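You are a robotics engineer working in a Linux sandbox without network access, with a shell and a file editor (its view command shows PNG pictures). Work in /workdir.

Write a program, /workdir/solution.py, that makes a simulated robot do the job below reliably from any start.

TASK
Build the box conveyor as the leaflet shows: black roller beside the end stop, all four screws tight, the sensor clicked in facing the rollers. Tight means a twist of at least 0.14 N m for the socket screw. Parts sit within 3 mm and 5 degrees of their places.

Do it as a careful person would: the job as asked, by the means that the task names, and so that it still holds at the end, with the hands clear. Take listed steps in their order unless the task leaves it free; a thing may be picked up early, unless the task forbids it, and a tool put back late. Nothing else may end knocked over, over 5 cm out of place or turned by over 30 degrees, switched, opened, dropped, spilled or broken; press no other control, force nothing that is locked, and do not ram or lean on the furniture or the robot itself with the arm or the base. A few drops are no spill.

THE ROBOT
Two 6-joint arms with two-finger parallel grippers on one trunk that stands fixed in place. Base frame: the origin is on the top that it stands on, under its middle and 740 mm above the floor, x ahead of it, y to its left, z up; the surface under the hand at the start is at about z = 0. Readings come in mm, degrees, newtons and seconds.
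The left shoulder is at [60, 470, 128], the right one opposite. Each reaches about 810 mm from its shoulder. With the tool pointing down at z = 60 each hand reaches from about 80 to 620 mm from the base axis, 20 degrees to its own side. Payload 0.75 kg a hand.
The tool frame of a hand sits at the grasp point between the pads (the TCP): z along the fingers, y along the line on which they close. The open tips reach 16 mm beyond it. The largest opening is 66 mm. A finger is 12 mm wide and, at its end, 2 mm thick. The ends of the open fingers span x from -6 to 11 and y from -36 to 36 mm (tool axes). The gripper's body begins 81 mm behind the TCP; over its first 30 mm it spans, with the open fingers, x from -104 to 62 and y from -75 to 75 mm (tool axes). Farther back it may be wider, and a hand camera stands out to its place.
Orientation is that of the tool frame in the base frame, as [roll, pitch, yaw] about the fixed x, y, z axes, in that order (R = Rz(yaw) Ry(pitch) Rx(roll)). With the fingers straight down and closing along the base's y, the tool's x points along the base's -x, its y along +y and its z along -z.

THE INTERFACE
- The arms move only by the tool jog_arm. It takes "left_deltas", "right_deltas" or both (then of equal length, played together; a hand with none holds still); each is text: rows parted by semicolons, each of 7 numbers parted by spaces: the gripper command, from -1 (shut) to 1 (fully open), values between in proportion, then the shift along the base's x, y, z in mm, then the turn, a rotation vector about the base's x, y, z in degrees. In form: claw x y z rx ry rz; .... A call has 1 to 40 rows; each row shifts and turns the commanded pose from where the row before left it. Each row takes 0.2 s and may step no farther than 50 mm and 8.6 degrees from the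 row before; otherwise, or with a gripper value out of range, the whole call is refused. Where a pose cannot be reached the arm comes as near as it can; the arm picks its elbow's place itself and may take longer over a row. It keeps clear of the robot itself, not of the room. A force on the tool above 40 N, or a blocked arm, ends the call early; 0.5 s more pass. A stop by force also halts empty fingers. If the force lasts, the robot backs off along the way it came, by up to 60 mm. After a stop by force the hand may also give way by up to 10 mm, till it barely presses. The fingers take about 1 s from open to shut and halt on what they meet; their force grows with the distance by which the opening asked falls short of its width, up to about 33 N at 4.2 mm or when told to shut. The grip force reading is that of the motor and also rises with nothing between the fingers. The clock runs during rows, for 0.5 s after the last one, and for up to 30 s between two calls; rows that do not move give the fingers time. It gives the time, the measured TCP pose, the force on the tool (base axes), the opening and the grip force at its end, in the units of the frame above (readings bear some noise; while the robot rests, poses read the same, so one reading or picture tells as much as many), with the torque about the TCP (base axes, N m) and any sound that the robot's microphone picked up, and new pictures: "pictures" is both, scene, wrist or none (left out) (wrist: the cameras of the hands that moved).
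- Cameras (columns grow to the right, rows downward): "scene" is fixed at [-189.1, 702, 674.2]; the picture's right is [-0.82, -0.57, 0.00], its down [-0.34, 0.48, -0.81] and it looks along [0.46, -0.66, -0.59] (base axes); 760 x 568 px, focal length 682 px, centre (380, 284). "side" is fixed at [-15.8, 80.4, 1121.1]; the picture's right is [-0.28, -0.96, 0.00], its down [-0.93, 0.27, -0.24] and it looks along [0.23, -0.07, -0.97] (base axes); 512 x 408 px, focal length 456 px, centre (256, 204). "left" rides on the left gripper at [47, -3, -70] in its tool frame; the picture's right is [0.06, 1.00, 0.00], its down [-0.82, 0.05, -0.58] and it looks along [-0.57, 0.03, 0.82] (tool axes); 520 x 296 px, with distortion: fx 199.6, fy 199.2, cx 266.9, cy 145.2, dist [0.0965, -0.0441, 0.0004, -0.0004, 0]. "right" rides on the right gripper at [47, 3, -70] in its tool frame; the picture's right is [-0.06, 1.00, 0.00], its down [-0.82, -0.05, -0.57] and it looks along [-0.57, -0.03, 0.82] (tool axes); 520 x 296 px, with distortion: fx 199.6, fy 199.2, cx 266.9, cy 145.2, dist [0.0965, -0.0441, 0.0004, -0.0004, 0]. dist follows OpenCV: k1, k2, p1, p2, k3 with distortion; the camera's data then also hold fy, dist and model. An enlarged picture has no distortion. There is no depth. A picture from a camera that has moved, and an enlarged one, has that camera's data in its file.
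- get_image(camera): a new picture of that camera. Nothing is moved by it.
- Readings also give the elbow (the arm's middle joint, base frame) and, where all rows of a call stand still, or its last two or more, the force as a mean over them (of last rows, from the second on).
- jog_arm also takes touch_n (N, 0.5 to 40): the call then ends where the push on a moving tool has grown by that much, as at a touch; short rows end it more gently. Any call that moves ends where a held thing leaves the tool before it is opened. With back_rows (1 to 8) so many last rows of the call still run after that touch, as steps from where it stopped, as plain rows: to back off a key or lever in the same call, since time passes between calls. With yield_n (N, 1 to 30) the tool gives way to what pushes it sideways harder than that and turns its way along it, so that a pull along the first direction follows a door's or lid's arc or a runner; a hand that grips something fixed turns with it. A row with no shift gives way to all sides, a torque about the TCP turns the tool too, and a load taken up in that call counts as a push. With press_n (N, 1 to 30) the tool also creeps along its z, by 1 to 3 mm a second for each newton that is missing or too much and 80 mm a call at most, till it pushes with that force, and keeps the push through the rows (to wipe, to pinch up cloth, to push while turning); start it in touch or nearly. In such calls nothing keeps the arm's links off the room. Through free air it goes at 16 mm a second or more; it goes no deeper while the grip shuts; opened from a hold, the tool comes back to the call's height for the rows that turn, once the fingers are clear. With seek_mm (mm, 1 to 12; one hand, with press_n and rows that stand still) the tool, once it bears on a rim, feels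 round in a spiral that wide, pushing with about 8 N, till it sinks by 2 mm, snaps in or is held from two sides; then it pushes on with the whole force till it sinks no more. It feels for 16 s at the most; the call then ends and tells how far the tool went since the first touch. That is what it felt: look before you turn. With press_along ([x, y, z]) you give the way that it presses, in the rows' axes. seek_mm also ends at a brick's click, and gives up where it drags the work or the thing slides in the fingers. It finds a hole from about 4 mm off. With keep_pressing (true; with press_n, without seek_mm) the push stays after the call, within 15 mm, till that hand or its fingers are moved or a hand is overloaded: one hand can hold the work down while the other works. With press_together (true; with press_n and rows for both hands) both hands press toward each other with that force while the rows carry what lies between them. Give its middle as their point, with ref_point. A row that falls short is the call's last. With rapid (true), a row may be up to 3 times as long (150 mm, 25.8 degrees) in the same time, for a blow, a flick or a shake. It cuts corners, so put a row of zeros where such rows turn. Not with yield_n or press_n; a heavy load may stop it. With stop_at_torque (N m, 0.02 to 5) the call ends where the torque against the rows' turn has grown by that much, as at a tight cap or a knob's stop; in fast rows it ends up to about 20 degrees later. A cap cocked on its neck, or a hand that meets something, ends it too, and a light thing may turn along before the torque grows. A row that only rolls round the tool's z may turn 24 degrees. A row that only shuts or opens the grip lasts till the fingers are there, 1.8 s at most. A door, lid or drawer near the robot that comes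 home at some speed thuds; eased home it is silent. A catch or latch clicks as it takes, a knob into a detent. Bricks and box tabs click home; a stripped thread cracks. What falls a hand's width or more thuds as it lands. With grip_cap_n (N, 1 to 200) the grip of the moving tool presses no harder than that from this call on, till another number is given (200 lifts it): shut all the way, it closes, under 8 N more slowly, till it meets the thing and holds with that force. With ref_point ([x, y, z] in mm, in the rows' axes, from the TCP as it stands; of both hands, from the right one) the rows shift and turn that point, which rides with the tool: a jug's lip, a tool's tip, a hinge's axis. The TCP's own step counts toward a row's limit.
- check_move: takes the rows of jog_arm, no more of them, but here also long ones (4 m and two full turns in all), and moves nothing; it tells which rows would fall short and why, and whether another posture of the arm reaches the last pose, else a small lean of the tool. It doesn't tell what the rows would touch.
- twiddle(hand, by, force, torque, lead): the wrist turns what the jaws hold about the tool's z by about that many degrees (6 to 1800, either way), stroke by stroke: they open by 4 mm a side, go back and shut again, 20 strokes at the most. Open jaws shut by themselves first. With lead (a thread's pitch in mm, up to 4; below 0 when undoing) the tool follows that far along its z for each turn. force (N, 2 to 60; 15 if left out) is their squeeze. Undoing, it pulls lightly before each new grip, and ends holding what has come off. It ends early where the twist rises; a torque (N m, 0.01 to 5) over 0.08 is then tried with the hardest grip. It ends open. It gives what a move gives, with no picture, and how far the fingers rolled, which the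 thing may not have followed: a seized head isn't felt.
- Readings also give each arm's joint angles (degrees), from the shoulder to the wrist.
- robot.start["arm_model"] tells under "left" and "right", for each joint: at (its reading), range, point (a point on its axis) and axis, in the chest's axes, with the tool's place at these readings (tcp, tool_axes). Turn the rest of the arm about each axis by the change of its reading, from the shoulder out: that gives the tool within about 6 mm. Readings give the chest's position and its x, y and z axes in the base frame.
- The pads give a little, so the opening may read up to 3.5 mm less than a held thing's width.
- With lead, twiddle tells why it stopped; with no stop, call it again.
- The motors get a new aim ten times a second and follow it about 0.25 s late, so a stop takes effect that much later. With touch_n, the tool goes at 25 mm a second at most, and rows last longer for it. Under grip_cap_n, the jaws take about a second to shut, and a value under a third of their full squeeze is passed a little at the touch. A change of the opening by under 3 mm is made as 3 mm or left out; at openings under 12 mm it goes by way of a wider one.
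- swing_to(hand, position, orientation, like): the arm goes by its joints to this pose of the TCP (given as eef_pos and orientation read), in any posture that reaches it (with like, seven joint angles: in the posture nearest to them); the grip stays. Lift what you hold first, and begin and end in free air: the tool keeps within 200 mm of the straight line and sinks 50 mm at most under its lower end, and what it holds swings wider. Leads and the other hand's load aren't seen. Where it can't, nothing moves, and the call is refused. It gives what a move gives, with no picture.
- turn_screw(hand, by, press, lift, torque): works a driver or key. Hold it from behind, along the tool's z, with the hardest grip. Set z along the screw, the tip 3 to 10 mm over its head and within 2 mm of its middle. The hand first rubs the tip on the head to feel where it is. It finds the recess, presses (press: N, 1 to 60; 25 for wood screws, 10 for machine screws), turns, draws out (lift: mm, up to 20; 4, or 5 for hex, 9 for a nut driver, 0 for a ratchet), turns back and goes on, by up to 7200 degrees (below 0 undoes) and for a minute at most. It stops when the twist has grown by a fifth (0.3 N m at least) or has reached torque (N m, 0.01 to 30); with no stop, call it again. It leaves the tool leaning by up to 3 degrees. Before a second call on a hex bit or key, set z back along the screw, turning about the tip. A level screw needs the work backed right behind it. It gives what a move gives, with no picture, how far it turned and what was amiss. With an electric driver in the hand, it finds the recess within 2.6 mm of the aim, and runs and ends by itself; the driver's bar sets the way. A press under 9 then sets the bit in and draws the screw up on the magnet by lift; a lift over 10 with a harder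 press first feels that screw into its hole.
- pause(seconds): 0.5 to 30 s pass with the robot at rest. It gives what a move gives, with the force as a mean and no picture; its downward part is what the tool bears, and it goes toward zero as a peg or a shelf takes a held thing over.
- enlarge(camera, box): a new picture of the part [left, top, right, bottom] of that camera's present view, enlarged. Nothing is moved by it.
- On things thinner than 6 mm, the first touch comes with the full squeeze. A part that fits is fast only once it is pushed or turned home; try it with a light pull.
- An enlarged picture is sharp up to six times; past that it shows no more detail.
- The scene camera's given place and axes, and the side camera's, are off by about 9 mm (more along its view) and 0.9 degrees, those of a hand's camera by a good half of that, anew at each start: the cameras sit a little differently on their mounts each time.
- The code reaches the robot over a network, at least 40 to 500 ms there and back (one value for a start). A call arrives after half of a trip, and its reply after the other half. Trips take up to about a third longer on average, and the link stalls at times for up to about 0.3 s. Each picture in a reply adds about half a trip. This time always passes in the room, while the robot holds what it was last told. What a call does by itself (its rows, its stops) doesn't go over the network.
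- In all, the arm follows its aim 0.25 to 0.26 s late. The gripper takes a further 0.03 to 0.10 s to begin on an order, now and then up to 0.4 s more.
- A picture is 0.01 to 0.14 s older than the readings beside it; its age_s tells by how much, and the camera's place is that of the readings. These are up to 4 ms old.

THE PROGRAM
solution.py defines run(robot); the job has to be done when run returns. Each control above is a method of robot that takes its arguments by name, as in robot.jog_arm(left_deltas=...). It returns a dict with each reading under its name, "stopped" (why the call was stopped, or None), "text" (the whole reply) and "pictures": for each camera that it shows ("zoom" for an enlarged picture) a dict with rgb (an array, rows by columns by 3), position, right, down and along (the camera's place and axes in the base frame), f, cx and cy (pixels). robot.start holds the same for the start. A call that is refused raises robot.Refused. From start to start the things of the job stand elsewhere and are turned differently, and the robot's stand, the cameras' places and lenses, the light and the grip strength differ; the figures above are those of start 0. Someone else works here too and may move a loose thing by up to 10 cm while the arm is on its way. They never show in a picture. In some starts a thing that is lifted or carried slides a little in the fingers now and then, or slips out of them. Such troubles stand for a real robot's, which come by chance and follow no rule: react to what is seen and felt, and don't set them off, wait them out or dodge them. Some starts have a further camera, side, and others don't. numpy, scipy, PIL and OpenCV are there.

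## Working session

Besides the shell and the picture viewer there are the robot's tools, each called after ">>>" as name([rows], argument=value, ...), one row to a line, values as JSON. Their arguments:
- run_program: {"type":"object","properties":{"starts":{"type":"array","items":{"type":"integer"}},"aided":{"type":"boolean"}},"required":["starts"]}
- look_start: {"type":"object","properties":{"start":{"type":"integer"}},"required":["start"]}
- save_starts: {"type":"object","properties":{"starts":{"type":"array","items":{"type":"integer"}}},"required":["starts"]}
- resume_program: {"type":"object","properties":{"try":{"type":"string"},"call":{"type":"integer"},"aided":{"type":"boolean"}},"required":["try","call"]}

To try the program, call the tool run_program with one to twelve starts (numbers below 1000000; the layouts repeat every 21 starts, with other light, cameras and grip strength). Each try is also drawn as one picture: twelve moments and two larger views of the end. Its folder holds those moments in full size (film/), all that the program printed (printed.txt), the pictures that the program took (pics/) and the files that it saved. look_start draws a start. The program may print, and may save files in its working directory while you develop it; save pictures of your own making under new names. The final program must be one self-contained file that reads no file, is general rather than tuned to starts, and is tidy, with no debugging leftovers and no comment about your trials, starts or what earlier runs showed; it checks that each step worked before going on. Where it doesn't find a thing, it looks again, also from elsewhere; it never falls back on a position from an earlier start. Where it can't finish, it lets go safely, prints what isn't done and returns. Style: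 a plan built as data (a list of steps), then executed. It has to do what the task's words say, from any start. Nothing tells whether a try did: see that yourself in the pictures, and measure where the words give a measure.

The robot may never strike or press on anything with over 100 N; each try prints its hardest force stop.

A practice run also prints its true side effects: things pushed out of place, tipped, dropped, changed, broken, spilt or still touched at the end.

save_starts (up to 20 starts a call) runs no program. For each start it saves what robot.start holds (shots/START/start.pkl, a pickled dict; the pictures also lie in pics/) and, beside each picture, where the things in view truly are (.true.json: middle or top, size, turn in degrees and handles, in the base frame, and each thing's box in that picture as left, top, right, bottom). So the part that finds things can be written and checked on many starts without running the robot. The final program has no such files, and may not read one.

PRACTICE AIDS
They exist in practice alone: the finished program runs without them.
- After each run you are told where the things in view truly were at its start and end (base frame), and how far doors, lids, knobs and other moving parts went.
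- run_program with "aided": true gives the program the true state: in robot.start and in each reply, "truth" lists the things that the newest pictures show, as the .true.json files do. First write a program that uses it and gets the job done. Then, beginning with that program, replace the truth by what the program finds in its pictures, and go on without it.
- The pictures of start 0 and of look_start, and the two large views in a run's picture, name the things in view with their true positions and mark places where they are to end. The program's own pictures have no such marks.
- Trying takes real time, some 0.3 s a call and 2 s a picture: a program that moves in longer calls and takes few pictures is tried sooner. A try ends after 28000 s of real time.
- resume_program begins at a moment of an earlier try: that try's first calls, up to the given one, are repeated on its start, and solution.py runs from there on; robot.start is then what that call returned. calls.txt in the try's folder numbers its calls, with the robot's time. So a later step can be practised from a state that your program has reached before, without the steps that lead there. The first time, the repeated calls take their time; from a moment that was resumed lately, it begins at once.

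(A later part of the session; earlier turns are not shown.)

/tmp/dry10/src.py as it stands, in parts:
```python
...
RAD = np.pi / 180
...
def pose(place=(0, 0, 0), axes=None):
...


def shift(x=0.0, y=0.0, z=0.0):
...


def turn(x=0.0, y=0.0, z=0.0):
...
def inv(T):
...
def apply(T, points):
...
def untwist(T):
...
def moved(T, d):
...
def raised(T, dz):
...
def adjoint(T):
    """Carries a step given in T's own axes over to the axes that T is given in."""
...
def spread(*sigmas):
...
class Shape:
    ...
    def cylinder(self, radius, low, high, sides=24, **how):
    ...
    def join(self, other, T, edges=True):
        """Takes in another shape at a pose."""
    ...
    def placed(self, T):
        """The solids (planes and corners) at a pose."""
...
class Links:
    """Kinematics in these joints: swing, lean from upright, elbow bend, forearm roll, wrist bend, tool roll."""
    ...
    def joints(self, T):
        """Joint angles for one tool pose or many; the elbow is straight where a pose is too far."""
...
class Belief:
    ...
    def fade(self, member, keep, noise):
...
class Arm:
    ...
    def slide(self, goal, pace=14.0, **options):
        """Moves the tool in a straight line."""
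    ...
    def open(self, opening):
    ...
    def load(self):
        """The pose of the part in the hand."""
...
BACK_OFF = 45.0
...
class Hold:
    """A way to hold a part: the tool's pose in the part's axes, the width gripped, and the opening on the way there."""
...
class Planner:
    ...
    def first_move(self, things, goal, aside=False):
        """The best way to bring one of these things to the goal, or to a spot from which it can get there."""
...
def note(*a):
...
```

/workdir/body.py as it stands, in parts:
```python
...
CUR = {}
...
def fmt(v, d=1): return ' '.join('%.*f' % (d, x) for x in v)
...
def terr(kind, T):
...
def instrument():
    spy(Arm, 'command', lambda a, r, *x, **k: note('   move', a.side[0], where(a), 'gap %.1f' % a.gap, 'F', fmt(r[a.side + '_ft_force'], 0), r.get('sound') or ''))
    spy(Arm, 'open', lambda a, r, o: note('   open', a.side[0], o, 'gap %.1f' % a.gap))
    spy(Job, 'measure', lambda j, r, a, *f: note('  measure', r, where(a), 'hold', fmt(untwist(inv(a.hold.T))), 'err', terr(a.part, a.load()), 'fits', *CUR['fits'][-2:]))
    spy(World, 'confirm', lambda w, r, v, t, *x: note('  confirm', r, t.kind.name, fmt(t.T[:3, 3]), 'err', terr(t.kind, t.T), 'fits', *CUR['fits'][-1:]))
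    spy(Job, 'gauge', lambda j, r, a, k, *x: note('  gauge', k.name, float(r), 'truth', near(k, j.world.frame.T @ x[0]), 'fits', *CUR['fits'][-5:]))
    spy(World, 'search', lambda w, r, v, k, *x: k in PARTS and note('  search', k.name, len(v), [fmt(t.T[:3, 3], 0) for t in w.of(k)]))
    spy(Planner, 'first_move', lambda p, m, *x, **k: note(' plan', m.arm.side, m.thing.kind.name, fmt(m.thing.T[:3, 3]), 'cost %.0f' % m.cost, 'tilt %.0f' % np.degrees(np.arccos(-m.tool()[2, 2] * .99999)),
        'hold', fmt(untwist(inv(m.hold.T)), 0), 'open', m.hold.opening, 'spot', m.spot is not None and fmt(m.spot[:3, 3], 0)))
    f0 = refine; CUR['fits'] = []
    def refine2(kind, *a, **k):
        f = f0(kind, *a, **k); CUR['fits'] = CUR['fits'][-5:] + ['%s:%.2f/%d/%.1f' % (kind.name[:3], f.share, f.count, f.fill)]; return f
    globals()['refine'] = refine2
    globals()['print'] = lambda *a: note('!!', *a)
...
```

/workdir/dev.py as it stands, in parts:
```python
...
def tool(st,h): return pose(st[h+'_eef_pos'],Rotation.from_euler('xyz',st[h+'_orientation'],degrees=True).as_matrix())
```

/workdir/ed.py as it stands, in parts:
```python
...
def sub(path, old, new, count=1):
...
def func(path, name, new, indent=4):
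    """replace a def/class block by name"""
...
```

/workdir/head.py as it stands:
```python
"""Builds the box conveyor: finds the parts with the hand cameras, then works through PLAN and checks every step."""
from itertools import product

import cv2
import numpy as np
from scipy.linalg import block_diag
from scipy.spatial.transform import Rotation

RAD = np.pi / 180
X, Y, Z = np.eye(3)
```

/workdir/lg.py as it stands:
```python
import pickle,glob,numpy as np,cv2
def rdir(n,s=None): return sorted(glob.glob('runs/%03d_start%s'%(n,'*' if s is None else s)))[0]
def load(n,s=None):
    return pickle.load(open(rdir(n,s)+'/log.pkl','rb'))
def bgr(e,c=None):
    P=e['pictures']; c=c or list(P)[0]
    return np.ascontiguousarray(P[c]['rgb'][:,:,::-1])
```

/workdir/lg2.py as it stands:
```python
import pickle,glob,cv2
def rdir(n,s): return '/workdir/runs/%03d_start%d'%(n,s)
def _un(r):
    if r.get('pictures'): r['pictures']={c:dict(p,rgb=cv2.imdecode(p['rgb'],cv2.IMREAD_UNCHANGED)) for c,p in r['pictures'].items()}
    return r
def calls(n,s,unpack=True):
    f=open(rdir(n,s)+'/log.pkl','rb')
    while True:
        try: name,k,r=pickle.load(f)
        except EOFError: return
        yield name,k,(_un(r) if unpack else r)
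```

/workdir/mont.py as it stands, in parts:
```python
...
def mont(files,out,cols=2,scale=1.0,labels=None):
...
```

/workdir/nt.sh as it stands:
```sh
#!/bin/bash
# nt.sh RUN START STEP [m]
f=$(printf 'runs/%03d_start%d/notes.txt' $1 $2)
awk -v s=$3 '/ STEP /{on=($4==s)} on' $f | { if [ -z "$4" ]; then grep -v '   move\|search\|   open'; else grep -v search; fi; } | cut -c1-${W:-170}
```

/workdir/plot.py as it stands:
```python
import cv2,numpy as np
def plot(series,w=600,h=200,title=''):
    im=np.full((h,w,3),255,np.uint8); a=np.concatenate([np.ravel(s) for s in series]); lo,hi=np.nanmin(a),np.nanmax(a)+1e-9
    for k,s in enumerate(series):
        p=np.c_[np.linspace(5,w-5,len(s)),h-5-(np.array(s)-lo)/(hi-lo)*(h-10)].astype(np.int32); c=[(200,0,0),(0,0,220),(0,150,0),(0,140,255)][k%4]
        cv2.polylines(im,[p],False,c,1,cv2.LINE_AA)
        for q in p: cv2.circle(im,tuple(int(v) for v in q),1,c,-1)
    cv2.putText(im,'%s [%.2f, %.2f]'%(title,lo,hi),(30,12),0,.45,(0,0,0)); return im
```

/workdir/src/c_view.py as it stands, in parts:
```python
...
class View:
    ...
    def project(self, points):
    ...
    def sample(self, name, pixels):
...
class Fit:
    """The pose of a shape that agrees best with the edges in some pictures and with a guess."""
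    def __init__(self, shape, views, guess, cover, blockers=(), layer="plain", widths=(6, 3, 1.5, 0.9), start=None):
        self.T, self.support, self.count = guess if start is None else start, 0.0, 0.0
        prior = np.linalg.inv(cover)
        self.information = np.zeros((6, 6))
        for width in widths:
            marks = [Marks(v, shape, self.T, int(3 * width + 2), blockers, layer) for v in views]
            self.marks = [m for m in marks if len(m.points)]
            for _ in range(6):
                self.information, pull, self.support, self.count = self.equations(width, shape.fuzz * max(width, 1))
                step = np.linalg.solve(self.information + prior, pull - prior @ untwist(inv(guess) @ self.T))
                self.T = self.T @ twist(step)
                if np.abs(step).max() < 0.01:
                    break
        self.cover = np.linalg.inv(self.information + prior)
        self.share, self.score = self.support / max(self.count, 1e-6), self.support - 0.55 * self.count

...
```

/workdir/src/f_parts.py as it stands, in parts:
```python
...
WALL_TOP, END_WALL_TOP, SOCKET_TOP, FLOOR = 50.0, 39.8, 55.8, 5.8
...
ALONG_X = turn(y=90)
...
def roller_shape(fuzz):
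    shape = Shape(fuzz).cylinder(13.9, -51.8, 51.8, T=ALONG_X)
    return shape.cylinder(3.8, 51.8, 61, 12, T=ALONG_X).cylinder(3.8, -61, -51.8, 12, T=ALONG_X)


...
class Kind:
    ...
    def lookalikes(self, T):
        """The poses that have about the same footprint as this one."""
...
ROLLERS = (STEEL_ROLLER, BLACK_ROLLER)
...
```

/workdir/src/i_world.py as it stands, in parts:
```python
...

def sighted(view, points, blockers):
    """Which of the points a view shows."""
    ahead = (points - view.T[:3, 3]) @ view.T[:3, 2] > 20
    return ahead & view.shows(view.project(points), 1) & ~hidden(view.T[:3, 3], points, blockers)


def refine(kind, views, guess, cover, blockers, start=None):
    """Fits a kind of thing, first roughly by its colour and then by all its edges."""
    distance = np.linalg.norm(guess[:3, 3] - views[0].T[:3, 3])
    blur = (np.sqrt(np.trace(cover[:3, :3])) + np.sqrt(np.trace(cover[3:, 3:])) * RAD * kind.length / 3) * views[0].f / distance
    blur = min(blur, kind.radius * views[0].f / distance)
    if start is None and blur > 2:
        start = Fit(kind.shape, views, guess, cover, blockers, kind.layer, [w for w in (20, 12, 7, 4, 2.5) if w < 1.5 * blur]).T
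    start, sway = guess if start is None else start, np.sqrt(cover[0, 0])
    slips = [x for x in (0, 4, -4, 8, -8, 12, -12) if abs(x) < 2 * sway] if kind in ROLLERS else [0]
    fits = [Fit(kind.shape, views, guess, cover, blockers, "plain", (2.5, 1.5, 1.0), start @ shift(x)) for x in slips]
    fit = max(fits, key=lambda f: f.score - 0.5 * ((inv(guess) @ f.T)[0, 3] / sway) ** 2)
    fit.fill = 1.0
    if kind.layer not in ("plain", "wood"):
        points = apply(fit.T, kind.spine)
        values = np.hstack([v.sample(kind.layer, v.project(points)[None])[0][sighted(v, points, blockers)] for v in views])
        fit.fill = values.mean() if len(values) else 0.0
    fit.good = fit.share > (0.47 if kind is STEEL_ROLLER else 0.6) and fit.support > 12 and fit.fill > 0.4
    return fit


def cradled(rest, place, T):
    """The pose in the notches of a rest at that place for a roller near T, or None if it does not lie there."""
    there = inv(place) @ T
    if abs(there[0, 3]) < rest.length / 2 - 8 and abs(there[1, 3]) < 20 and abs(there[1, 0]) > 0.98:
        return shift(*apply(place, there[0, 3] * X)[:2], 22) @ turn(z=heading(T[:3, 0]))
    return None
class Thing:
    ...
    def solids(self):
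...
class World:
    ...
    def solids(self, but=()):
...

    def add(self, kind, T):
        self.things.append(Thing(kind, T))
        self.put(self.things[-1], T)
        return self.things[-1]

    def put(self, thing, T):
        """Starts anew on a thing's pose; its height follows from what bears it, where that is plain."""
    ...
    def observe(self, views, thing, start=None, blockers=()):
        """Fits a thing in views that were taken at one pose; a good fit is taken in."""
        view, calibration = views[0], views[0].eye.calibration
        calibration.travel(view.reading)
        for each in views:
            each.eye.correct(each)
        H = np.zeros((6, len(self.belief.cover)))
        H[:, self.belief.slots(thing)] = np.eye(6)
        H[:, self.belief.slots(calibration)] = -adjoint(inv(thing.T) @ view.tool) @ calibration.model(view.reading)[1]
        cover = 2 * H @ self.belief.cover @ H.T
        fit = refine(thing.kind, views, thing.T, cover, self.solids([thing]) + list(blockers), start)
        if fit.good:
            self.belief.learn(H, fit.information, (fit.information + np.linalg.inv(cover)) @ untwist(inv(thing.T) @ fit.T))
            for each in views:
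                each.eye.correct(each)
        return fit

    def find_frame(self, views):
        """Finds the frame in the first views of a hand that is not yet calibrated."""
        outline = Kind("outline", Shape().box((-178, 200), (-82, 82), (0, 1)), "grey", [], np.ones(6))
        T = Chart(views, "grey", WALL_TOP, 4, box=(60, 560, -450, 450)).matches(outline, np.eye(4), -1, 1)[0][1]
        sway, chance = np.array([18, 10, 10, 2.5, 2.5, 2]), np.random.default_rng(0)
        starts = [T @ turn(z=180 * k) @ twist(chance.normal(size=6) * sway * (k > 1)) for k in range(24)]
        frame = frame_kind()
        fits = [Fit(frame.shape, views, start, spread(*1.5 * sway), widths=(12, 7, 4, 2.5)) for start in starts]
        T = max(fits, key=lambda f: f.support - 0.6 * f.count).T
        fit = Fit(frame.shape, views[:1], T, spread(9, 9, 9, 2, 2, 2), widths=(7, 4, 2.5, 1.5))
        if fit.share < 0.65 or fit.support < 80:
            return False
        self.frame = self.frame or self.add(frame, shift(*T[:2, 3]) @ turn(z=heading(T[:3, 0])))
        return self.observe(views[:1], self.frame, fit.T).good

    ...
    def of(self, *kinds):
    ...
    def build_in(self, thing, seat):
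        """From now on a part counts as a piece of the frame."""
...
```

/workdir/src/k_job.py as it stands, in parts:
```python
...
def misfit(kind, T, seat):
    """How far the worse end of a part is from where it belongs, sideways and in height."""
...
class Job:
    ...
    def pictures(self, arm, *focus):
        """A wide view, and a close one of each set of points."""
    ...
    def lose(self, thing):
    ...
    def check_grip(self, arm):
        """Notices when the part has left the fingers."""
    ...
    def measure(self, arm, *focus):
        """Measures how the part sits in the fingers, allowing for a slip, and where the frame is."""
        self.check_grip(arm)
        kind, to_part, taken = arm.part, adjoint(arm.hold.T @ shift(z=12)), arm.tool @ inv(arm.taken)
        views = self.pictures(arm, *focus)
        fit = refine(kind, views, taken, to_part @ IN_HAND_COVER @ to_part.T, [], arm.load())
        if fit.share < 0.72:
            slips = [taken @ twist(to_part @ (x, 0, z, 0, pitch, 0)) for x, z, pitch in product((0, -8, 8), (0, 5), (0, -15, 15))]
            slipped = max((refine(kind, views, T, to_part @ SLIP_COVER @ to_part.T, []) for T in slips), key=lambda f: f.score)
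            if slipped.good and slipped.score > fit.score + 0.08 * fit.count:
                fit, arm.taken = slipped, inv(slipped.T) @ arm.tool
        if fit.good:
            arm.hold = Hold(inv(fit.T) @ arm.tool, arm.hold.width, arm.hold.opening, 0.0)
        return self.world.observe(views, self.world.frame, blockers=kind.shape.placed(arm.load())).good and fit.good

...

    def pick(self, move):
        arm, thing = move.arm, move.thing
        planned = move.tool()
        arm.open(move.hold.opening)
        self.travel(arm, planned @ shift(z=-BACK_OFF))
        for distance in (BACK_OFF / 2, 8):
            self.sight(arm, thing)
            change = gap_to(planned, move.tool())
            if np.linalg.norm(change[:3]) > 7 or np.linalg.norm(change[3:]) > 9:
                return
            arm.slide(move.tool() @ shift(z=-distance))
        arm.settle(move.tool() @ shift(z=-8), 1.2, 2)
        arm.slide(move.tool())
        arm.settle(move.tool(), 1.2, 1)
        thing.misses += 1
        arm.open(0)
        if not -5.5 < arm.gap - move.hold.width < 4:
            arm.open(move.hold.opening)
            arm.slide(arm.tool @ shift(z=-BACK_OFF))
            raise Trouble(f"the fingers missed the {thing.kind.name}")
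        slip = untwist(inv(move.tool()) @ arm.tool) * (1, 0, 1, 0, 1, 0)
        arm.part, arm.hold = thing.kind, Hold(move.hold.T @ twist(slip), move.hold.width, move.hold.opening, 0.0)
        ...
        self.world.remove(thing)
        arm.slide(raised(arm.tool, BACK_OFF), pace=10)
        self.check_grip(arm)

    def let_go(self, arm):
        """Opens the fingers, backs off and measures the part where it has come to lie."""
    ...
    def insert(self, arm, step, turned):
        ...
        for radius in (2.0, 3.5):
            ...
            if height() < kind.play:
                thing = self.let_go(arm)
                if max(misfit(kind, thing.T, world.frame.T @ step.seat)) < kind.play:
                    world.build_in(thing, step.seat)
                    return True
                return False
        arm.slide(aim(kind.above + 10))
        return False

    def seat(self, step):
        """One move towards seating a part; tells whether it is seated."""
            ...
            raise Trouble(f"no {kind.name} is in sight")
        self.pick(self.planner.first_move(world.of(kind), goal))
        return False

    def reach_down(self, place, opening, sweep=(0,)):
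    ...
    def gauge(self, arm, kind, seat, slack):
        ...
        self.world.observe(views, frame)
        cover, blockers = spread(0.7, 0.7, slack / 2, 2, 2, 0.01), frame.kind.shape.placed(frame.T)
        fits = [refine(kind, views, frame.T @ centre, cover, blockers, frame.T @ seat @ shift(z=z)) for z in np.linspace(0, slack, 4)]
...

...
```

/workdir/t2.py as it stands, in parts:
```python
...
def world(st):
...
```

View /workdir/v/a.png

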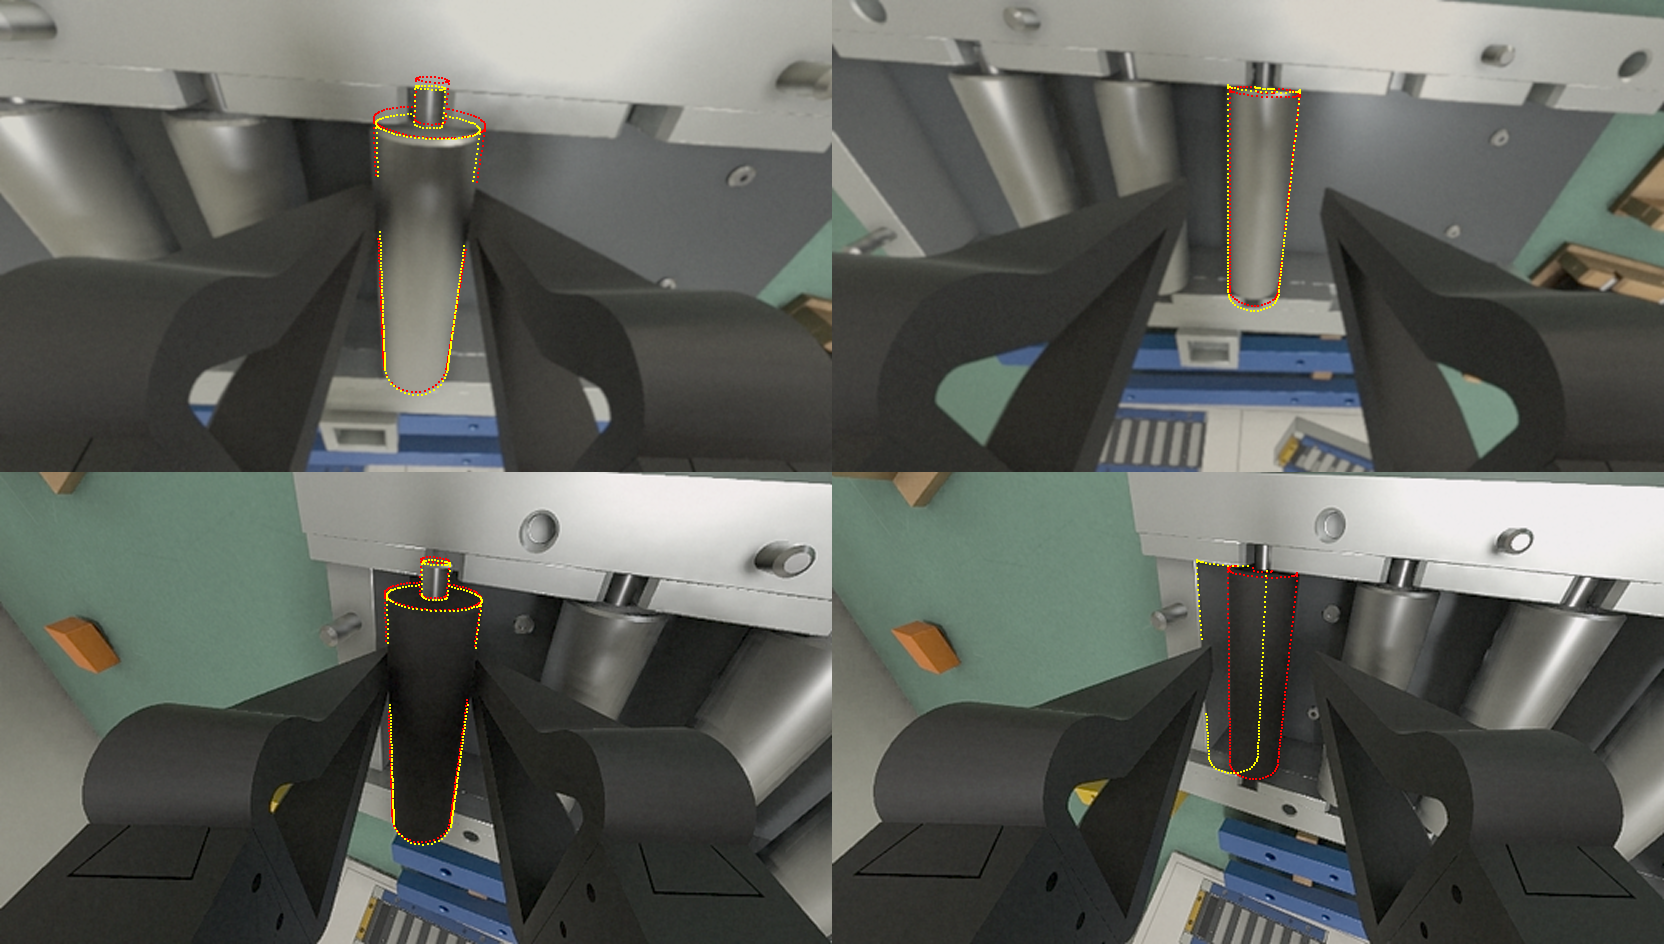

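```bash
cd /workdir && cat > t.py <<'E'
from ed import *
sub('f_parts.py','cylinder(13.9, -51.8, 51.8, T=ALONG_X)','cylinder(13.9, -51.6, 51.6, T=ALONG_X, creases=False)')
sub('f_parts.py','shape.cylinder(3.8, 51.8, 61, 12, T=ALONG_X).cylinder(3.8, -61, -51.8, 12, T=ALONG_X)','shape.cylinder(3.8, 51, 61, 12, T=ALONG_X, weight=2).cylinder(3.8, -61, -51, 12, T=ALONG_X, weight=2)')
func('i_world.py','refine','''
def refine(kind, views, guess, cover, blockers, start=None):
    """Fits a kind of thing by all its edges, from a start or else from the guess and from where its colour is."""
    distance, sway = np.linalg.norm(guess[:3, 3] - views[0].T[:3, 3]), np.sqrt(cover[0, 0])
    blur = (np.sqrt(np.trace(cover[:3, :3])) + np.sqrt(np.trace(cover[3:, 3:])) * RAD * kind.length / 3) * views[0].f / distance
    blur = min(blur, kind.radius * views[0].f / distance)

    def best(starts):
        fits = [Fit(kind.shape, views, guess, cover, blockers, "plain", (2.5, 1.5, 1.0), T) for T in starts]
        return max(fits, key=lambda f: f.score - 0.5 * f.surprise)

    starts = [guess if start is None else start]
    if start is None and blur > 2:
        starts.append(Fit(kind.shape, views, guess, cover, blockers, kind.layer, [w for w in (20, 12, 7, 4, 2.5) if w < 1.5 * blur]).T)
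    fit = best(starts)
    if kind in ROLLERS:
        fit = best([fit.T @ shift(x) for x in (0, 4, -4, 8, -8, 12, -12) if abs(x) < 2 * sway])
    fit.fill = 1.0
    if kind.layer not in ("plain", "wood"):
        points = apply(fit.T, kind.spine)
        values = np.hstack([v.sample(kind.layer, v.project(points)[None])[0][sighted(v, points, blockers)] for v in views])
        fit.fill = values.mean() if len(values) else 0.0
    fit.good = fit.share > (0.47 if kind in ROLLERS else 0.6) and fit.support > 12 and fit.fill > 0.4
    return fit
''',0)
sub('c_view.py','''        self.cover = np.linalg.inv(self.information + prior)
''','''        self.surprise = untwist(inv(guess) @ self.T) @ prior @ untwist(inv(guess) @ self.T)
''')
sub('i_world.py','''    def add(self, kind, T):''','''    def blockers(self, but=()):
        """The solids that may hide something."""
        return self.room + [s for thing in self.things if thing not in but for s in thing.kind.shape.placed(thing.T)]

    def add(self, kind, T):''')
sub('i_world.py','fit = refine(thing.kind, views, thing.T, cover, self.solids([thing]) + list(blockers), start)','fit = refine(thing.kind, views, thing.T, cover, self.blockers([thing]) + list(blockers), start)')
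func('i_world.py','confirm','''
    def confirm(self, views, thing):
        """Fits a loose thing anew, allowing for a small move and for a mistaken turn; tells whether it is still there."""
        kind, level = thing.kind, adjoint(pose(axes=thing.T[:3, :3].T))
        self.belief.fade(thing, np.ones(6), level @ spread(2, 2, 0.2, 0.2, 0.2, 2) @ level.T)
        fits = [refine(kind, views, T, kind.cover, self.blockers([thing])) for T in kind.lookalikes(thing.T)]
        best = max(fits, key=lambda f: f.score + 0.03 * f.count * (f is fits[0]))
        if best.good and (best is not fits[0] or np.linalg.norm(best.T[:3, 3] - thing.T[:3, 3]) > 8):
            self.put(thing, best.T)
        return best.good and self.observe(views, thing, best.T).good

    def is_home(self, views, thing, seat):
        """Whether a part fits the pictures in its seat at least as well as when it is caught on the way in."""
        kind, T, blockers = thing.kind, self.frame.T @ seat, self.blockers([thing])
        home = refine(kind, views, T, SEATED_COVER, blockers)
        caught = [raised(T, kind.entry)]
        if kind.length > 60:
            caught += [raised(T, kind.entry / 2) @ turn(y=k * kind.entry / kind.length / RAD) for k in (1, -1)]
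        rivals = [refine(kind, views, start, 2 * SEATED_COVER, blockers, start).score for start in caught]
        note('   home', '%.2f %d' % (home.share, home.count), fmt(untwist(inv(T) @ home.T)), 'score %.0f' % home.score, fmt(rivals, 0))
        return home.good and home.score > max(rivals) - 0.02 * home.count
''')
sub('i_world.py','\n\ndef sighted(','\nSEATED_COVER = spread(0.7, 0.7, 0.7, 0.5, 0.5, 0.5)\n\n\ndef sighted(')
func('k_job.py','sight','''
    def look_at(self, arm, thing):
        """Pictures of a thing from where the hand is; they also renew the frame's pose if they show it."""
        views, frame = self.pictures(arm, np.vstack([corners for _, corners in thing.solids()])), self.world.frame
        if sighted(views[0], apply(raised(frame.T, WALL_TOP), frame.kind.spine), []).mean() > 0.3:
            self.world.observe(views[:1], frame)
        return views

    def sight(self, arm, thing, seat=None):
        """Measures a loose thing from close by; tells whether it turns out to be in this seat."""
        views = self.look_at(arm, thing)
        if seat is not None and self.world.is_home(views, thing, seat):
            self.world.build_in(thing, seat)
            return True
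        if not self.world.confirm(views, thing):
            self.lose(thing)
        return False
''')
func('k_job.py','let_go','''
    def let_go(self, arm, seat=None):
        """Opens the fingers, backs off and looks at the part; tells whether it is in this seat."""
        thing = self.world.add(arm.part, arm.load())
        arm.part = None
        arm.open(arm.hold.opening)
        arm.slide(arm.tool @ shift(z=-BACK_OFF / 2))
        arm.slide(arm.tool @ shift(z=-BACK_OFF / 2))
        return self.sight(arm, thing, seat)
''')
sub('k_job.py','''                thing = self.let_go(arm)
                if max(misfit(kind, thing.T, world.frame.T @ step.seat)) < kind.play:
                    world.build_in(thing, step.seat)
                    return True
                return False
''','''                return self.let_go(arm, step.seat)
''')
sub('k_job.py','''        self.pick(self.planner.first_move(world.of(kind), goal))
        return False
''','''        astray = [thing for thing in world.of(kind) if np.linalg.norm(thing.T[:3, 3] - goal[:3, 3]) < 30]
        return self.pick(self.planner.first_move(astray or world.of(kind), goal), step.seat if astray else None)
''')
sub('k_job.py','''    def pick(self, move):
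        arm, thing''','''    def pick(self, move, seat=None):
        """Takes a thing up, unless it has moved or turns out to be in this seat; tells whether it is."""
        arm, thing''')
sub('k_job.py','''            self.sight(arm, thing)
            change''','''            if self.sight(arm, thing, seat):
                return True
            change''')
sub('k_job.py','''> 9:
                return
''','''> 9:
                return False
''')
sub('k_job.py','''        arm.slide(raised(arm.tool, BACK_OFF), pace=10)
        self.check_grip(arm)
''','''        arm.slide(raised(arm.tool, BACK_OFF), pace=10)
        self.check_grip(arm)
        return False
''')
func('k_job.py','misfit','',0)
sub('k_job.py','        cover, blockers = spread(0.7, 0.7, slack / 2, 2, 2, 0.01), frame.kind.shape.placed(frame.T)','        cover, blockers = spread(0.7, 0.7, slack / 2, 2, 2, 0.01), self.world.blockers()')
sub('k_job.py','''        if fit.share < 0.72:
            slips''','''        if fit.share < (0.6 if kind in ROLLERS else 0.72):
            slips''')
sub('k_job.py','''        if fit.good:
            arm.hold = Hold(inv''','''        CUR['hand'] = '%.2f/%d' % (fit.share, fit.count)
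        if fit.good:
            arm.hold = Hold(inv''')
sub('/workdir/body.py',"""'err', terr(a.part, a.load()), 'fits', *CUR['fits'][-2:]))""","""'err', terr(a.part, a.load()), CUR['hand'], *CUR['fits'][-1:]))""")
E
python3 t.py; python3 - <<'E'
import re
s=open('/workdir/src/k_job.py').read(); open('/workdir/src/k_job.py','w').write(re.sub(r'\n{4,}','\n\n\n',s))
E
for s in "10 2" "12 2" "5 2"; do ./nt.sh 16 $s | grep -v 'measure\|confirm True' ; done; W=120 ./nt.sh 16 10 2 m | head -70
```

```text
46 100s STEP 2 seat steel roller 1
46 100s  plan left steel roller 209.4 238.1 14.0 cost 3 tilt 12 hold -23 0 14 -0 -168 -0 open 42.92 spot False
67 165s  plan left steel roller 212.8 231.1 14.0 cost 3 tilt 12 hold -23 0 14 -0 -168 -0 open 42.92 spot False
101 221s  plan right steel roller 300.7 -64.2 44.5 cost 1 tilt 3 hold -24 0 9 -0 -180 -0 open 42.92 spot False
46 96s STEP 2 seat steel roller 1
46 96s  plan left steel roller 310.6 475.2 14.0 cost 5 tilt 24 hold -13 0 2 0 156 0 open 42.92 spot False
46 94s STEP 2 seat steel roller 1
46 94s  plan left steel roller 418.5 294.5 17.5 cost 5 tilt 20 hold -13 0 2 0 156 0 open 42.92 spot False
51 131s  plan left steel roller 246.2 222.2 22.0 cost 5 tilt 24 hold -13 0 2 0 156 0 open 42.92 spot False
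46 100s STEP 2 seat steel roller 1
46 100s  plan left steel roller 209.4 238.1 14.0 cost 3 tilt 12 hold -23 0 14 -0 -168 -0 open 42.92 spot False
47 132s    open l 42.92 gap 42.9
48 134s    move r tool 300.8 -409.4 230.1 gap 65.9 F 12 2 3 
49 139s    move l tool 177.6 228.1 64.3 gap 42.9 F -0 -1 7 
51 139s   confirm True steel roller 210.1 236.7 13.8 err 0.1 -0.3 -0.2 fits ste:0.71/304/1.0
52 141s    move l tool 181.2 227.7 44.5 gap 42.9 F -1 -1 8 
54 141s   confirm True steel roller 209.9 236.8 14.1 err -0.1 -0.2 0.1 fits ste:0.72/325/1.0
55 144s    move l tool 183.2 229.3 32.0 gap 42.9 F -1 -1 6 
56 145s    move l tool 183.6 228.0 30.3 gap 42.9 F -5 10 -0 
57 146s    move l tool 184.3 228.5 23.3 gap 42.9 F -1 -2 8 
58 147s    open l 0 gap 26.6
59 150s !! seat steel roller 1: the left arm was stopped: stopped in row 6 (left hand): the held thing left the tool; th
60 151s    open l 0 gap 0.0
61 153s    open l 42.92 gap 42.5
62 155s    move l tool 187.3 227.2 98.8 gap 42.5 F 1 -1 -10 
63 157s    open l 66.00 gap 65.5
64 160s    move l tool 202.2 133.9 209.9 gap 65.5 F -6 12 -6 
66 165s    move l tool 239.0 138.0 215.0 gap 65.5 F -10 12 -7 
67 165s  plan left steel roller 212.8 231.1 14.0 cost 3 tilt 12 hold -23 0 14 -0 -168 -0 open 42.92 spot False
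68 170s    open l 42.92 gap 42.5
69 173s    move l tool 177.2 223.2 70.6 gap 42.5 F 1 -1 7 
71 173s   confirm True steel roller 211.3 237.1 13.7 err 0.3 0.1 -0.3 fits ste:0.69/296/1.0
72 176s    move l tool 180.3 227.1 44.9 gap 42.5 F -1 -1 8 
74 176s   confirm True steel roller 211.2 237.1 14.1 err 0.2 0.1 0.1 fits ste:0.73/323/1.0
75 178s    move l tool 185.4 229.5 30.8 gap 42.5 F -1 -0 7 
76 179s    move l tool 185.5 229.2 31.3 gap 42.5 F -4 10 0 
77 180s    move l tool 185.9 228.1 23.9 gap 42.5 F -1 -2 8 
78 182s    open l 0 gap 26.6
79 184s    move l tool 187.0 227.6 69.3 gap 26.6 F -0 -2 -12 
80 189s    move l seat 1.3 -2.6 34.6 ends -0.1 -0.0 -0.8 gap 26.6 F 0 -2 5 
83 189s   measure True seat 1.7 -2.3 32.4 ends -0.2 -0.0 -1.0 hold -23.9 0.3 16.2 -0.2 -167.9 0.4 err 0.3 0.9 0.4 fits s
84 192s    move l seat -0.9 2.4 20.2 ends -0.1 -0.0 0.0 gap 26.6 F 9 -25 -1 
87 192s   measure True seat -0.8 2.4 22.0 ends -0.1 -0.0 -0.2 hold -24.4 -0.1 14.6 -0.3 -167.7 0.1 err -0.0 0.3 -0.0 fit
88 198s    move l seat -0.0 -0.3 26.4 ends -0.2 -0.0 0.0 gap 26.6 F 10 -26 -1 
89 199s    move l seat -1.6 -0.3 16.9 ends -0.0 -0.0 -0.1 gap 26.6 F 2 -9 4 
90 201s    move l seat -1.2 -0.6 11.2 ends -0.2 -0.0 0.1 gap 26.6 F 0 -1 3 
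91 205s    move l seat 0.6 -0.5 14.2 ends 0.2 -0.0 -0.0 gap 26.6 F 6 -14 -3 
92 210s    move l seat -0.3 0.5 8.6 ends 0.0 -0.0 -0.1 gap 26.6 F 6 -20 -3 
93 211s    move l seat -0.1 -0.5 2.0 ends 0.1 -0.0 0.1 gap 26.6 F 3 -8 3 
96 211s   measure True seat -0.7 -3.2 3.7 ends 0.3 -0.0 -1.0 hold -22.0 0.1 12.4 -0.4 -166.4 -0.2 err -2.6 1.2 2.7 fits 
97 218s    open l 42.92 gap 42.9
98 220s    move l tool 270.3 -58.2 76.3 gap 42.9 F 8 -22 -3 
99 221s    move l tool 266.7 -54.9 97.1 gap 42.9 F 1 -2 -9 
101 221s   confirm True steel roller 300.7 -64.2 44.5 err -1.3 0.8 4.5 fits ste:0.66/205/1.0
101 221s  plan right steel roller 300.7 -64.2 44.5 cost 1 tilt 3 hold -24 0 9 -0 -180 -0 open 42.92 spot False
102 225s    open r 42.92 gap 42.9
103 230s    move l tool 301.6 409.0 243.5 gap 42.9 F 13 -3 4 
104 235s    move r tool 277.4 -65.0 87.6 gap 42.9 F -6 -15 0 
106 235s   confirm True steel roller 301.8 -64.7 41.7 err -0.2 0.3 1.7 fits ste:0.81/224/1.0
107 237s    move r tool 276.2 -65.9 72.7 gap 42.9 F 1 2 5 
109 237s   confirm True steel roller 301.7 -64.5 41.5 err -0.3 0.5 1.5 fits ste:0.78/233/1.0
110 240s    move r tool 276.8 -64.6 58.5 gap 42.9 F 1 2 6 
111 241s    move r tool 277.8 -64.9 49.1 gap 42.9 F 1 2 6 
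112 242s    open r 0 gap 26.6
113 244s    move r seat -0.3 -0.1 42.7 ends -0.5 -0.0 1.1 gap 26.6 F 3 2 -10 
114 252s    move r seat -1.9 1.8 49.2 ends 0.5 -0.0 -1.7 gap 26.6 F 2 2 5 
117 252s   measure True seat -0.9 2.2 48.0 ends 0.5 -0.0 0.8 hold -24.3 0.8 5.4 0.4 -177.2 0.0 err -0.3 0.5 0.0 fits ste
118 259s    move r seat 2.5 0.1 24.9 ends 0.0 -0.0 -0.2 gap 26.6 F 12 19 -4 
121 259s   measure True seat 2.5 0.7 26.0 ends 0.1 -0.0 -0.4 hold -24.1 0.8 4.2 0.5 -177.3 -1.2 err 0.2 0.2 1.0 fits ste
122 266s    move r seat 0.8 -1.7 26.2 ends -0.0 -0.0 0.1 gap 26.6 F -6 -13 -3 
123 267s    move r seat -0.6 0.2 30.4 ends 0.0 -0.0 0.3 gap 26.6 F -11 -16 -4 
124 269s    move r seat 0.3 -0.9 16.8 ends 0.1 -0.0 0.0 gap 26.6 F 1 2 4 
125 270s    move r seat 0.2 -0.4 7.7 ends 0.1 -0.0 -0.0 gap 26.6 F -1 -1 4 
126 272s    move r seat 0.0 -0.1 1.8 ends 0.2 -0.0 0.1 gap 26.6 F 1 3 12 
129 272s   measure True seat -0.1 -1.4 2.4 ends -0.2 -0.0 -1.1 hold -25.2 0.8 3.6 -0.1 -178.8 -0.4 err -0.9 0.8 2.4 fits
130 278s    open r 42.92 gap 42.9
131 279s    move r tool 327.0 -62.2 66.4 gap 42.9 F 1 2 -8 
132 281s    move r tool 328.9 -62.3 88.4 gap 42.9 F 0 2 -8 
134 281s   confirm True steel roller 301.8 -63.7 39.8 err -0.2 1.3 -0.2 fits ste:0.83/240/1.0
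```

```bash
cd /workdir && cat rq.py; python3 rq.py 16 10 79 93 2>&1 | cut -c1-220; python3 rq.py 16 10 113 126 2>&1 | cut -c1-220
```

```text
import sys,os,numpy as np
from dry import R
from lg2 import rdir
np.set_printoptions(precision=2,suppress=True,linewidth=200,sign=' ',floatmode='fixed')
class Done(BaseException): pass
n,st,a,b=map(int,sys.argv[1:5])
os.makedirs('/tmp/dry%d'%st,exist_ok=True); os.chdir('/tmp/dry%d'%st)
G={'__name__':'sol','__file__':rdir(n,st)+'/src.py'}; exec(compile(open(G['__file__']).read(),'src.py','exec'),G)
f0=G['Arm'].follow; D=[]
def follow(s,joints,*x,**k):
    q0,l0=s.q.copy(),s.lead.copy(); r=f0(s,joints,*x,**k); c=G['REC'][0].n
    D.append((c,s.side,q0,l0,np.array(joints),s.q.copy(),s.lead.copy(),k.get('free',True)))
    if c>b: raise Done
    if c>=a: print(c,'want',joints[-1]-q0,'err',s.q-joints[-1],'lead0',l0)
    return r
G['Arm'].follow=follow; G['save_state']=lambda *a:None
try: G['run'](R(n,st))
except Done: pass
print(D[-1][2]); import pickle; pickle.dump(D,open('/workdir/follow.pkl','wb'))
79 want [ 0.00 -6.27 -3.79 -2.06  9.74  3.25] err [ 0.21  0.13 -0.36 -0.15  0.30  0.60] lead0 [ 0.15  1.00  0.35  0.13 -0.20 -0.18]
80 want [ -0.21  45.67 -72.46  -5.06  13.28  22.89] err [-0.07  1.12 -0.05 -0.64 -0.30 -0.11] lead0 [ 0.15 -1.00 -0.35 -0.13  0.20  0.18]
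84 want [ 0.04 -1.00  2.99  0.89 -3.11 -0.34] err [ 0.13  1.07 -0.51  0.35  0.31  0.03] lead0 [-0.15  1.00  0.35  0.13 -0.20 -0.18]
88 want [-0.24 -0.85  0.68  0.00 -0.53 -0.25] err [-0.07  0.08 -0.01  0.12  0.01 -0.32] lead0 [ 0.15 -1.00  0.35  0.13 -0.20 -0.18]
89 want [ 0.07  0.46  1.24  0.01 -1.75  0.02] err [ 0.07 -0.53  0.76 -0.10 -0.36  0.02] lead0 [-0.15 -1.00  0.35  0.13 -0.20 -0.18]
90 want [-0.07  1.01  0.14  0.21 -0.99 -0.26] err [-0.02 -0.98  1.03  0.05 -0.65 -0.39] lead0 [ 0.08  1.53 -0.41  0.22  0.16 -0.21]
91 want [ 0.02  0.98 -1.03 -0.05  0.65  0.39] err [ 0.07 -0.97  0.39 -0.40 -0.26  0.35] lead0 [-0.11  1.98 -0.71  0.01  0.45  0.29]
92 want [-0.07  0.97 -0.39  0.40  0.26 -0.35] err [ 0.17 -0.43  0.45 -0.33 -0.44  0.21] lead0 [-0.22 -0.03 -0.04  0.22  0.06 -0.53]
93 want [-0.17  1.06  0.53  0.47 -1.15 -0.50] err [ 0.01 -1.06  0.88 -0.10 -0.68  0.01] lead0 [-0.32 -0.57 -0.10  0.18  0.24 -0.39]
[-71.05  50.80  54.47  10.41  60.91 -74.41]
113 want [ 0.03 -3.13 -4.16  0.07  7.28 -0.18] err [-0.02  0.76 -0.48 -0.13  0.48 -0.15] lead0 [ 0.15  1.00  0.35 -0.13 -0.20 -0.18]
114 want [  -5.65    4.61   -8.36    1.06    3.87 -185.48] err [ 0.01  3.23 -5.88 -0.19  6.42  0.47] lead0 [ 0.15 -1.00 -0.35 -0.13  0.20 -0.18]
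118 want [-0.89 -1.13  5.90  2.57 -7.19 -2.17] err [-0.13  0.26  0.22 -0.13  0.19 -0.04] lead0 [-0.15  1.00  0.35  0.13 -0.20 -0.18]
122 want [ 0.39  0.20 -0.58 -0.40  0.27  0.37] err [ 0.10 -0.45  0.91  0.05 -0.70  0.03] lead0 [-0.15 -1.00  0.35  0.13 -0.20 -0.18]
123 want [-0.10  0.45 -0.91 -0.05  0.70 -0.03] err [ 0.06 -0.34 -0.14 -0.11  0.12  0.12] lead0 [ 0.15  1.00 -0.35 -0.13  0.20  0.18]
124 want [-0.07  1.02  1.20  0.13 -1.87 -0.17] err [ 0.02 -0.35  0.40  0.11 -0.23  0.12] lead0 [-0.15  1.00 -0.35 -0.13  0.20  0.18]
125 want [-0.03  0.95  0.39 -0.09 -1.15 -0.16] err [-0.01 -0.18  0.13  0.10  0.00  0.05] lead0 [-0.15  1.35 -0.05  0.02  0.03 -0.30]
126 want [ 0.01  0.94  0.73 -0.09 -1.63 -0.10] err [-0.02 -0.74  0.09  0.08  0.24  0.13] lead0 [-0.11  1.18  0.22  0.01 -0.20 -0.23]
[  57.30   44.73   66.27   -1.52   71.05 -124.68]
```

```bash
cd /workdir && cat > cq.py <<'E'
from dev import *
from lg2 import calls
import sys
def leads(n,st):
    it=calls(n,st,False); s=next(it)[2]; L={h:Links(s['arm_model'][h],np.array(s['chest position'])) for h in ('left','right')}
    C={h:tool(s,h) for h in L}; Q={h:L[h].joints(C[h]) for h in L}; t=0
    for i,(name,k,r) in enumerate(it,1):
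        if name not in ('jog_arm','twiddle') or 'refused' in r: continue
        h='left' if 'left_deltas' in k or k.get('hand')=='left' else 'right'
        path=[L[h].joints(C[h])]
        if name=='jog_arm':
            for row in k[h+'_deltas'].split(';'): C[h]=moved(C[h],np.array(row.split(),float)[1:]); path.append(L[h].joints(C[h]))
        if r['stopped'] or name!='jog_arm': C[h]=tool(r,h); path.append(L[h].joints(C[h]))
        q=L[h].joints(tool(r,h)); yield i,h,np.array(path),Q[h],q,r; Q[h]=q
if __name__=='__main__':
    np.set_printoptions(precision=2,suppress=True,linewidth=200,sign=' ',floatmode='fixed')
    n,st,a,b=map(int,sys.argv[1:5])
    for i,h,path,q0,q,r in leads(n,st):
        if a<=i<=b: print(i,h[0],len(path)-1,'dcmd',(path[-1]-path[0])[1:5],'last',(path[-1]-path[-2])[1:3],'dq',(q-q0)[1:5],'lead',(path[-1]-q),'%.0f'%r['t'])
E
python3 cq.py 16 10 69 99
```

```text
69 l 12 dcmd [-17.12  49.87  33.89 -42.39] last [ 2.77  3.08] dq [-17.76  49.42  33.89 -42.01] lead [-0.21  0.56  0.38  0.19 -0.11 -0.29] 173
72 l 2 dcmd [ 3.16  2.77  1.10 -5.63] last [ 1.66  1.33] dq [ 3.28  2.56  0.81 -5.20] lead [ 0.33  0.44  0.59  0.48 -0.55 -0.27] 176
75 l 1 dcmd [ 1.55  1.19 -0.77 -3.67] last [ 1.55  1.19] dq [ 1.32  1.64 -0.17 -4.12] lead [ 0.35  0.67  0.14 -0.12 -0.10  0.13] 178
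76 l 2 dcmd [ 0.25 -1.17 -0.32  0.87] last [ 0.24 -0.60] dq [ 0.16 -0.36 -0.38  0.47] lead [ 0.19  0.76 -0.66 -0.07  0.30 -0.14] 179
77 l 2 dcmd [ 1.26  1.17  0.75 -2.16] last [ 1.27  0.61] dq [ 1.23  0.41  0.45 -1.73] lead [ 0.38  0.79  0.10  0.23 -0.12 -0.16] 180
78 l 1 dcmd [ 0.00  0.00  0.00  0.00] last [ 0.00  0.00] dq [ 0.03  0.09  0.06 -0.23] lead [ 0.33  0.76  0.01  0.17  0.10 -0.14] 182
79 l 6 dcmd [-8.14 -4.57 -2.30 10.08] last [-1.10 -0.88] dq [-6.15 -4.14 -2.21 10.04] lead [ 0.12 -1.24 -0.42  0.09  0.14 -0.40] 184
80 l 21 dcmd [ 47.74 -71.63  -4.96  12.62] last [ 0.13  4.30] dq [ 46.79 -72.51  -5.70  12.98] lead [-0.06 -0.29  0.47  0.83 -0.22 -0.54] 189
84 l 2 dcmd [-2.92  2.84  0.88 -3.04] last [-1.41  3.00] dq [ 0.07  2.48  1.23 -2.80] lead [ 0.11 -3.27  0.83  0.48 -0.46 -0.57] 192
88 l 1 dcmd [-0.81  0.60  0.01 -0.49] last [-0.81  0.60] dq [-0.78  0.67  0.12 -0.51] lead [-0.12 -3.30  0.76  0.36 -0.44 -0.25] 198
89 l 3 dcmd [ 2.20  1.69  0.01 -1.94] last [ 0.20  0.68] dq [-0.08  1.99 -0.09 -2.11] lead [ 0.11 -1.03  0.45  0.46 -0.27 -0.33] 199
90 l 5 dcmd [ 0.41  0.98  0.05 -1.41] last [ 0.32  0.05] dq [ 0.03  1.17  0.26 -1.65] lead [-0.07 -0.65  0.27  0.25 -0.03  0.16] 201
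91 l 15 dcmd [-1.83 -0.26 -0.25  0.13] last [-0.81  0.87] dq [ 0.01 -0.64 -0.46  0.39] lead [-0.19 -2.49  0.65  0.46 -0.30 -0.65] 205
92 l 18 dcmd [ 0.00 -0.00  0.03  0.00] last [-1.13  1.24] dq [ 0.54  0.06  0.07 -0.18] lead [-0.29 -3.03  0.59  0.42 -0.12 -0.50] 210
93 l 5 dcmd [ 2.39  1.42  0.44 -1.79] last [ 0.25  0.17] dq [ 0.00  1.41  0.37 -1.83] lead [-0.13 -0.64  0.59  0.49 -0.07 -0.34] 211
97 l 1 dcmd [ 0.00  0.00  0.00  0.00] last [ 0.00  0.00] dq [-0.03  0.25 -0.01 -0.31] lead [-0.15 -0.61  0.34  0.51  0.24 -0.33] 218
98 l 3 dcmd [-5.11  0.25 -0.48  2.41] last [-1.11 -0.18] dq [-3.02  0.35 -0.04  2.20] lead [-0.11 -2.70  0.24  0.06  0.45 -0.18] 220
99 l 3 dcmd [-2.08 -1.25 -0.00  2.66] last [-1.03 -0.30] dq [-1.97 -0.62 -0.36  2.49] lead [-0.29 -2.81 -0.40  0.42  0.62 -0.20] 221
```

```bash
cd /workdir && cat > t.py <<'E'
from cq import *
from plot import plot
ims=[]
for st in (10,5,12):
  D={'left':[],'right':[]}; seg={'left':0,'right':0}
  for i,h,path,q0,q,r in leads(16,st):
    if r['stopped']: seg[h]+=1; continue
    d=np.diff(path,axis=0); 
    s=np.zeros(6)
    for j in range(6):
        k=len(d)-1
        while k>0 and abs(d[k,j])<0.02: k-=1
        sg=np.sign(d[k,j]); run=0
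        while k>=0 and d[k,j]*sg>-0.02: run+=abs(d[k,j]); k-=1
        if k<0: ok=(q-q0)[j]*sg>0.3
        else: ok=run>(4 if j==1 else 2)
        s[j]=sg*ok
    D[h].append((seg[h],q,s,path[-1]-q,r[h+'_finger_gap']<30,len(d)))
  for h in D:
    g=np.array([d[0] for d in D[h]]); Q=np.array([d[1] for d in D[h]]); S=np.array([d[2] for d in D[h]]); Ld=np.array([d[3] for d in D[h]]); held=np.array([d[4] for d in D[h]])
    e=np.sin(Q[:,1]*RAD); w=np.sin((Q[:,1]+Q[:,2])*RAD)
    out='%d %s'%(st,h[0])
    for j in range(6):
        m=S[:,j]!=0; s=S[:,j]
        F=[s]+([e,s*e,held*1.] if j==1 else [w-1,held*1.] if j==2 else [])
        A=np.c_[np.array(F).T,g[:,None]==np.unique(g)]
        c=np.linalg.lstsq(A[m],Ld[m,j],rcond=None)[0]; res=Ld[m,j]-A[m]@c
        out+=' | '+' '.join('%.2f'%v for v in c[:len(F)+1])+' r%.2f'%res.std()
    print(out,len(Q))
E
python3 t.py
```

```text
10 l | 0.26 0.36 r0.38 | 1.10 -1.56 0.21 0.02 0.07 r0.28 | 0.43 0.72 -0.30 0.11 r0.41 | 0.13 -0.44 r0.62 | 0.33 -0.87 r0.56 | 0.24 0.56 r0.58 174
10 r | 0.11 0.29 r0.57 | 1.42 -2.38 0.09 -0.09 0.32 r0.61 | 0.49 12.85 1.13 1.00 r0.95 | -0.02 -0.25 r0.84 | 0.34 -1.49 r1.23 | 0.11 0.34 r0.60 37
5 l | 0.16 -0.17 r0.46 | 1.20 -1.31 0.01 0.09 0.31 r0.63 | 0.60 -2.09 -0.77 -0.04 r1.16 | 0.22 0.37 r0.94 | 0.38 -0.79 r1.55 | 0.36 -0.68 r1.10 129
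5 r | 0.14 0.16 r0.44 | 0.95 -0.89 0.85 0.48 -0.19 r0.51 | 0.97 27.76 -0.26 0.88 r0.94 | -0.00 -0.13 r0.66 | 0.51 -0.53 r1.28 | 0.09 0.04 r0.40 64
12 l | 0.08 -0.22 r0.37 | 1.20 -1.68 0.13 -0.21 0.31 r0.68 | 0.49 -0.78 -0.27 0.08 r1.17 | 0.26 0.49 r0.74 | 0.35 -0.82 r1.50 | 0.31 -0.58 r0.81 143
12 r | 0.12 0.28 r0.64 | 1.40 -2.11 -0.27 -0.02 0.29 r0.48 | 0.53 4.93 0.79 0.97 r0.60 | -0.10 -0.25 r0.88 | 0.48 -1.87 r1.09 | 0.10 0.35 r0.71 39
```

```bash
cd /workdir && cat > t.py <<'E'
from cq import *
from plot import plot
ims=[]
for st,hand in ((12,'left'),(5,'right')):
  D=[(path[-1]-q,q,gap) for i,h,path,q0,q,r in leads(16,st) if h==hand for gap in [r[h+'_finger_gap']]]
  L=np.array([d[0] for d in D]); Q=np.array([d[1] for d in D])
  ims+=[plot([L[:,0],L[:,3],L[:,5]],800,220,'swing,roll4,roll6'),plot([L[:,1],L[:,2],L[:,4]],800,220,'lean,elbow,wrist'),plot([Q[:,1],Q[:,2],Q[:,4]],800,220,'q')]
mont([ims[k] for k in (0,3,1,4,2,5)],'v/a.png',2,1,['']*6)
E
python3 t.py
```

```text
(no output)
```

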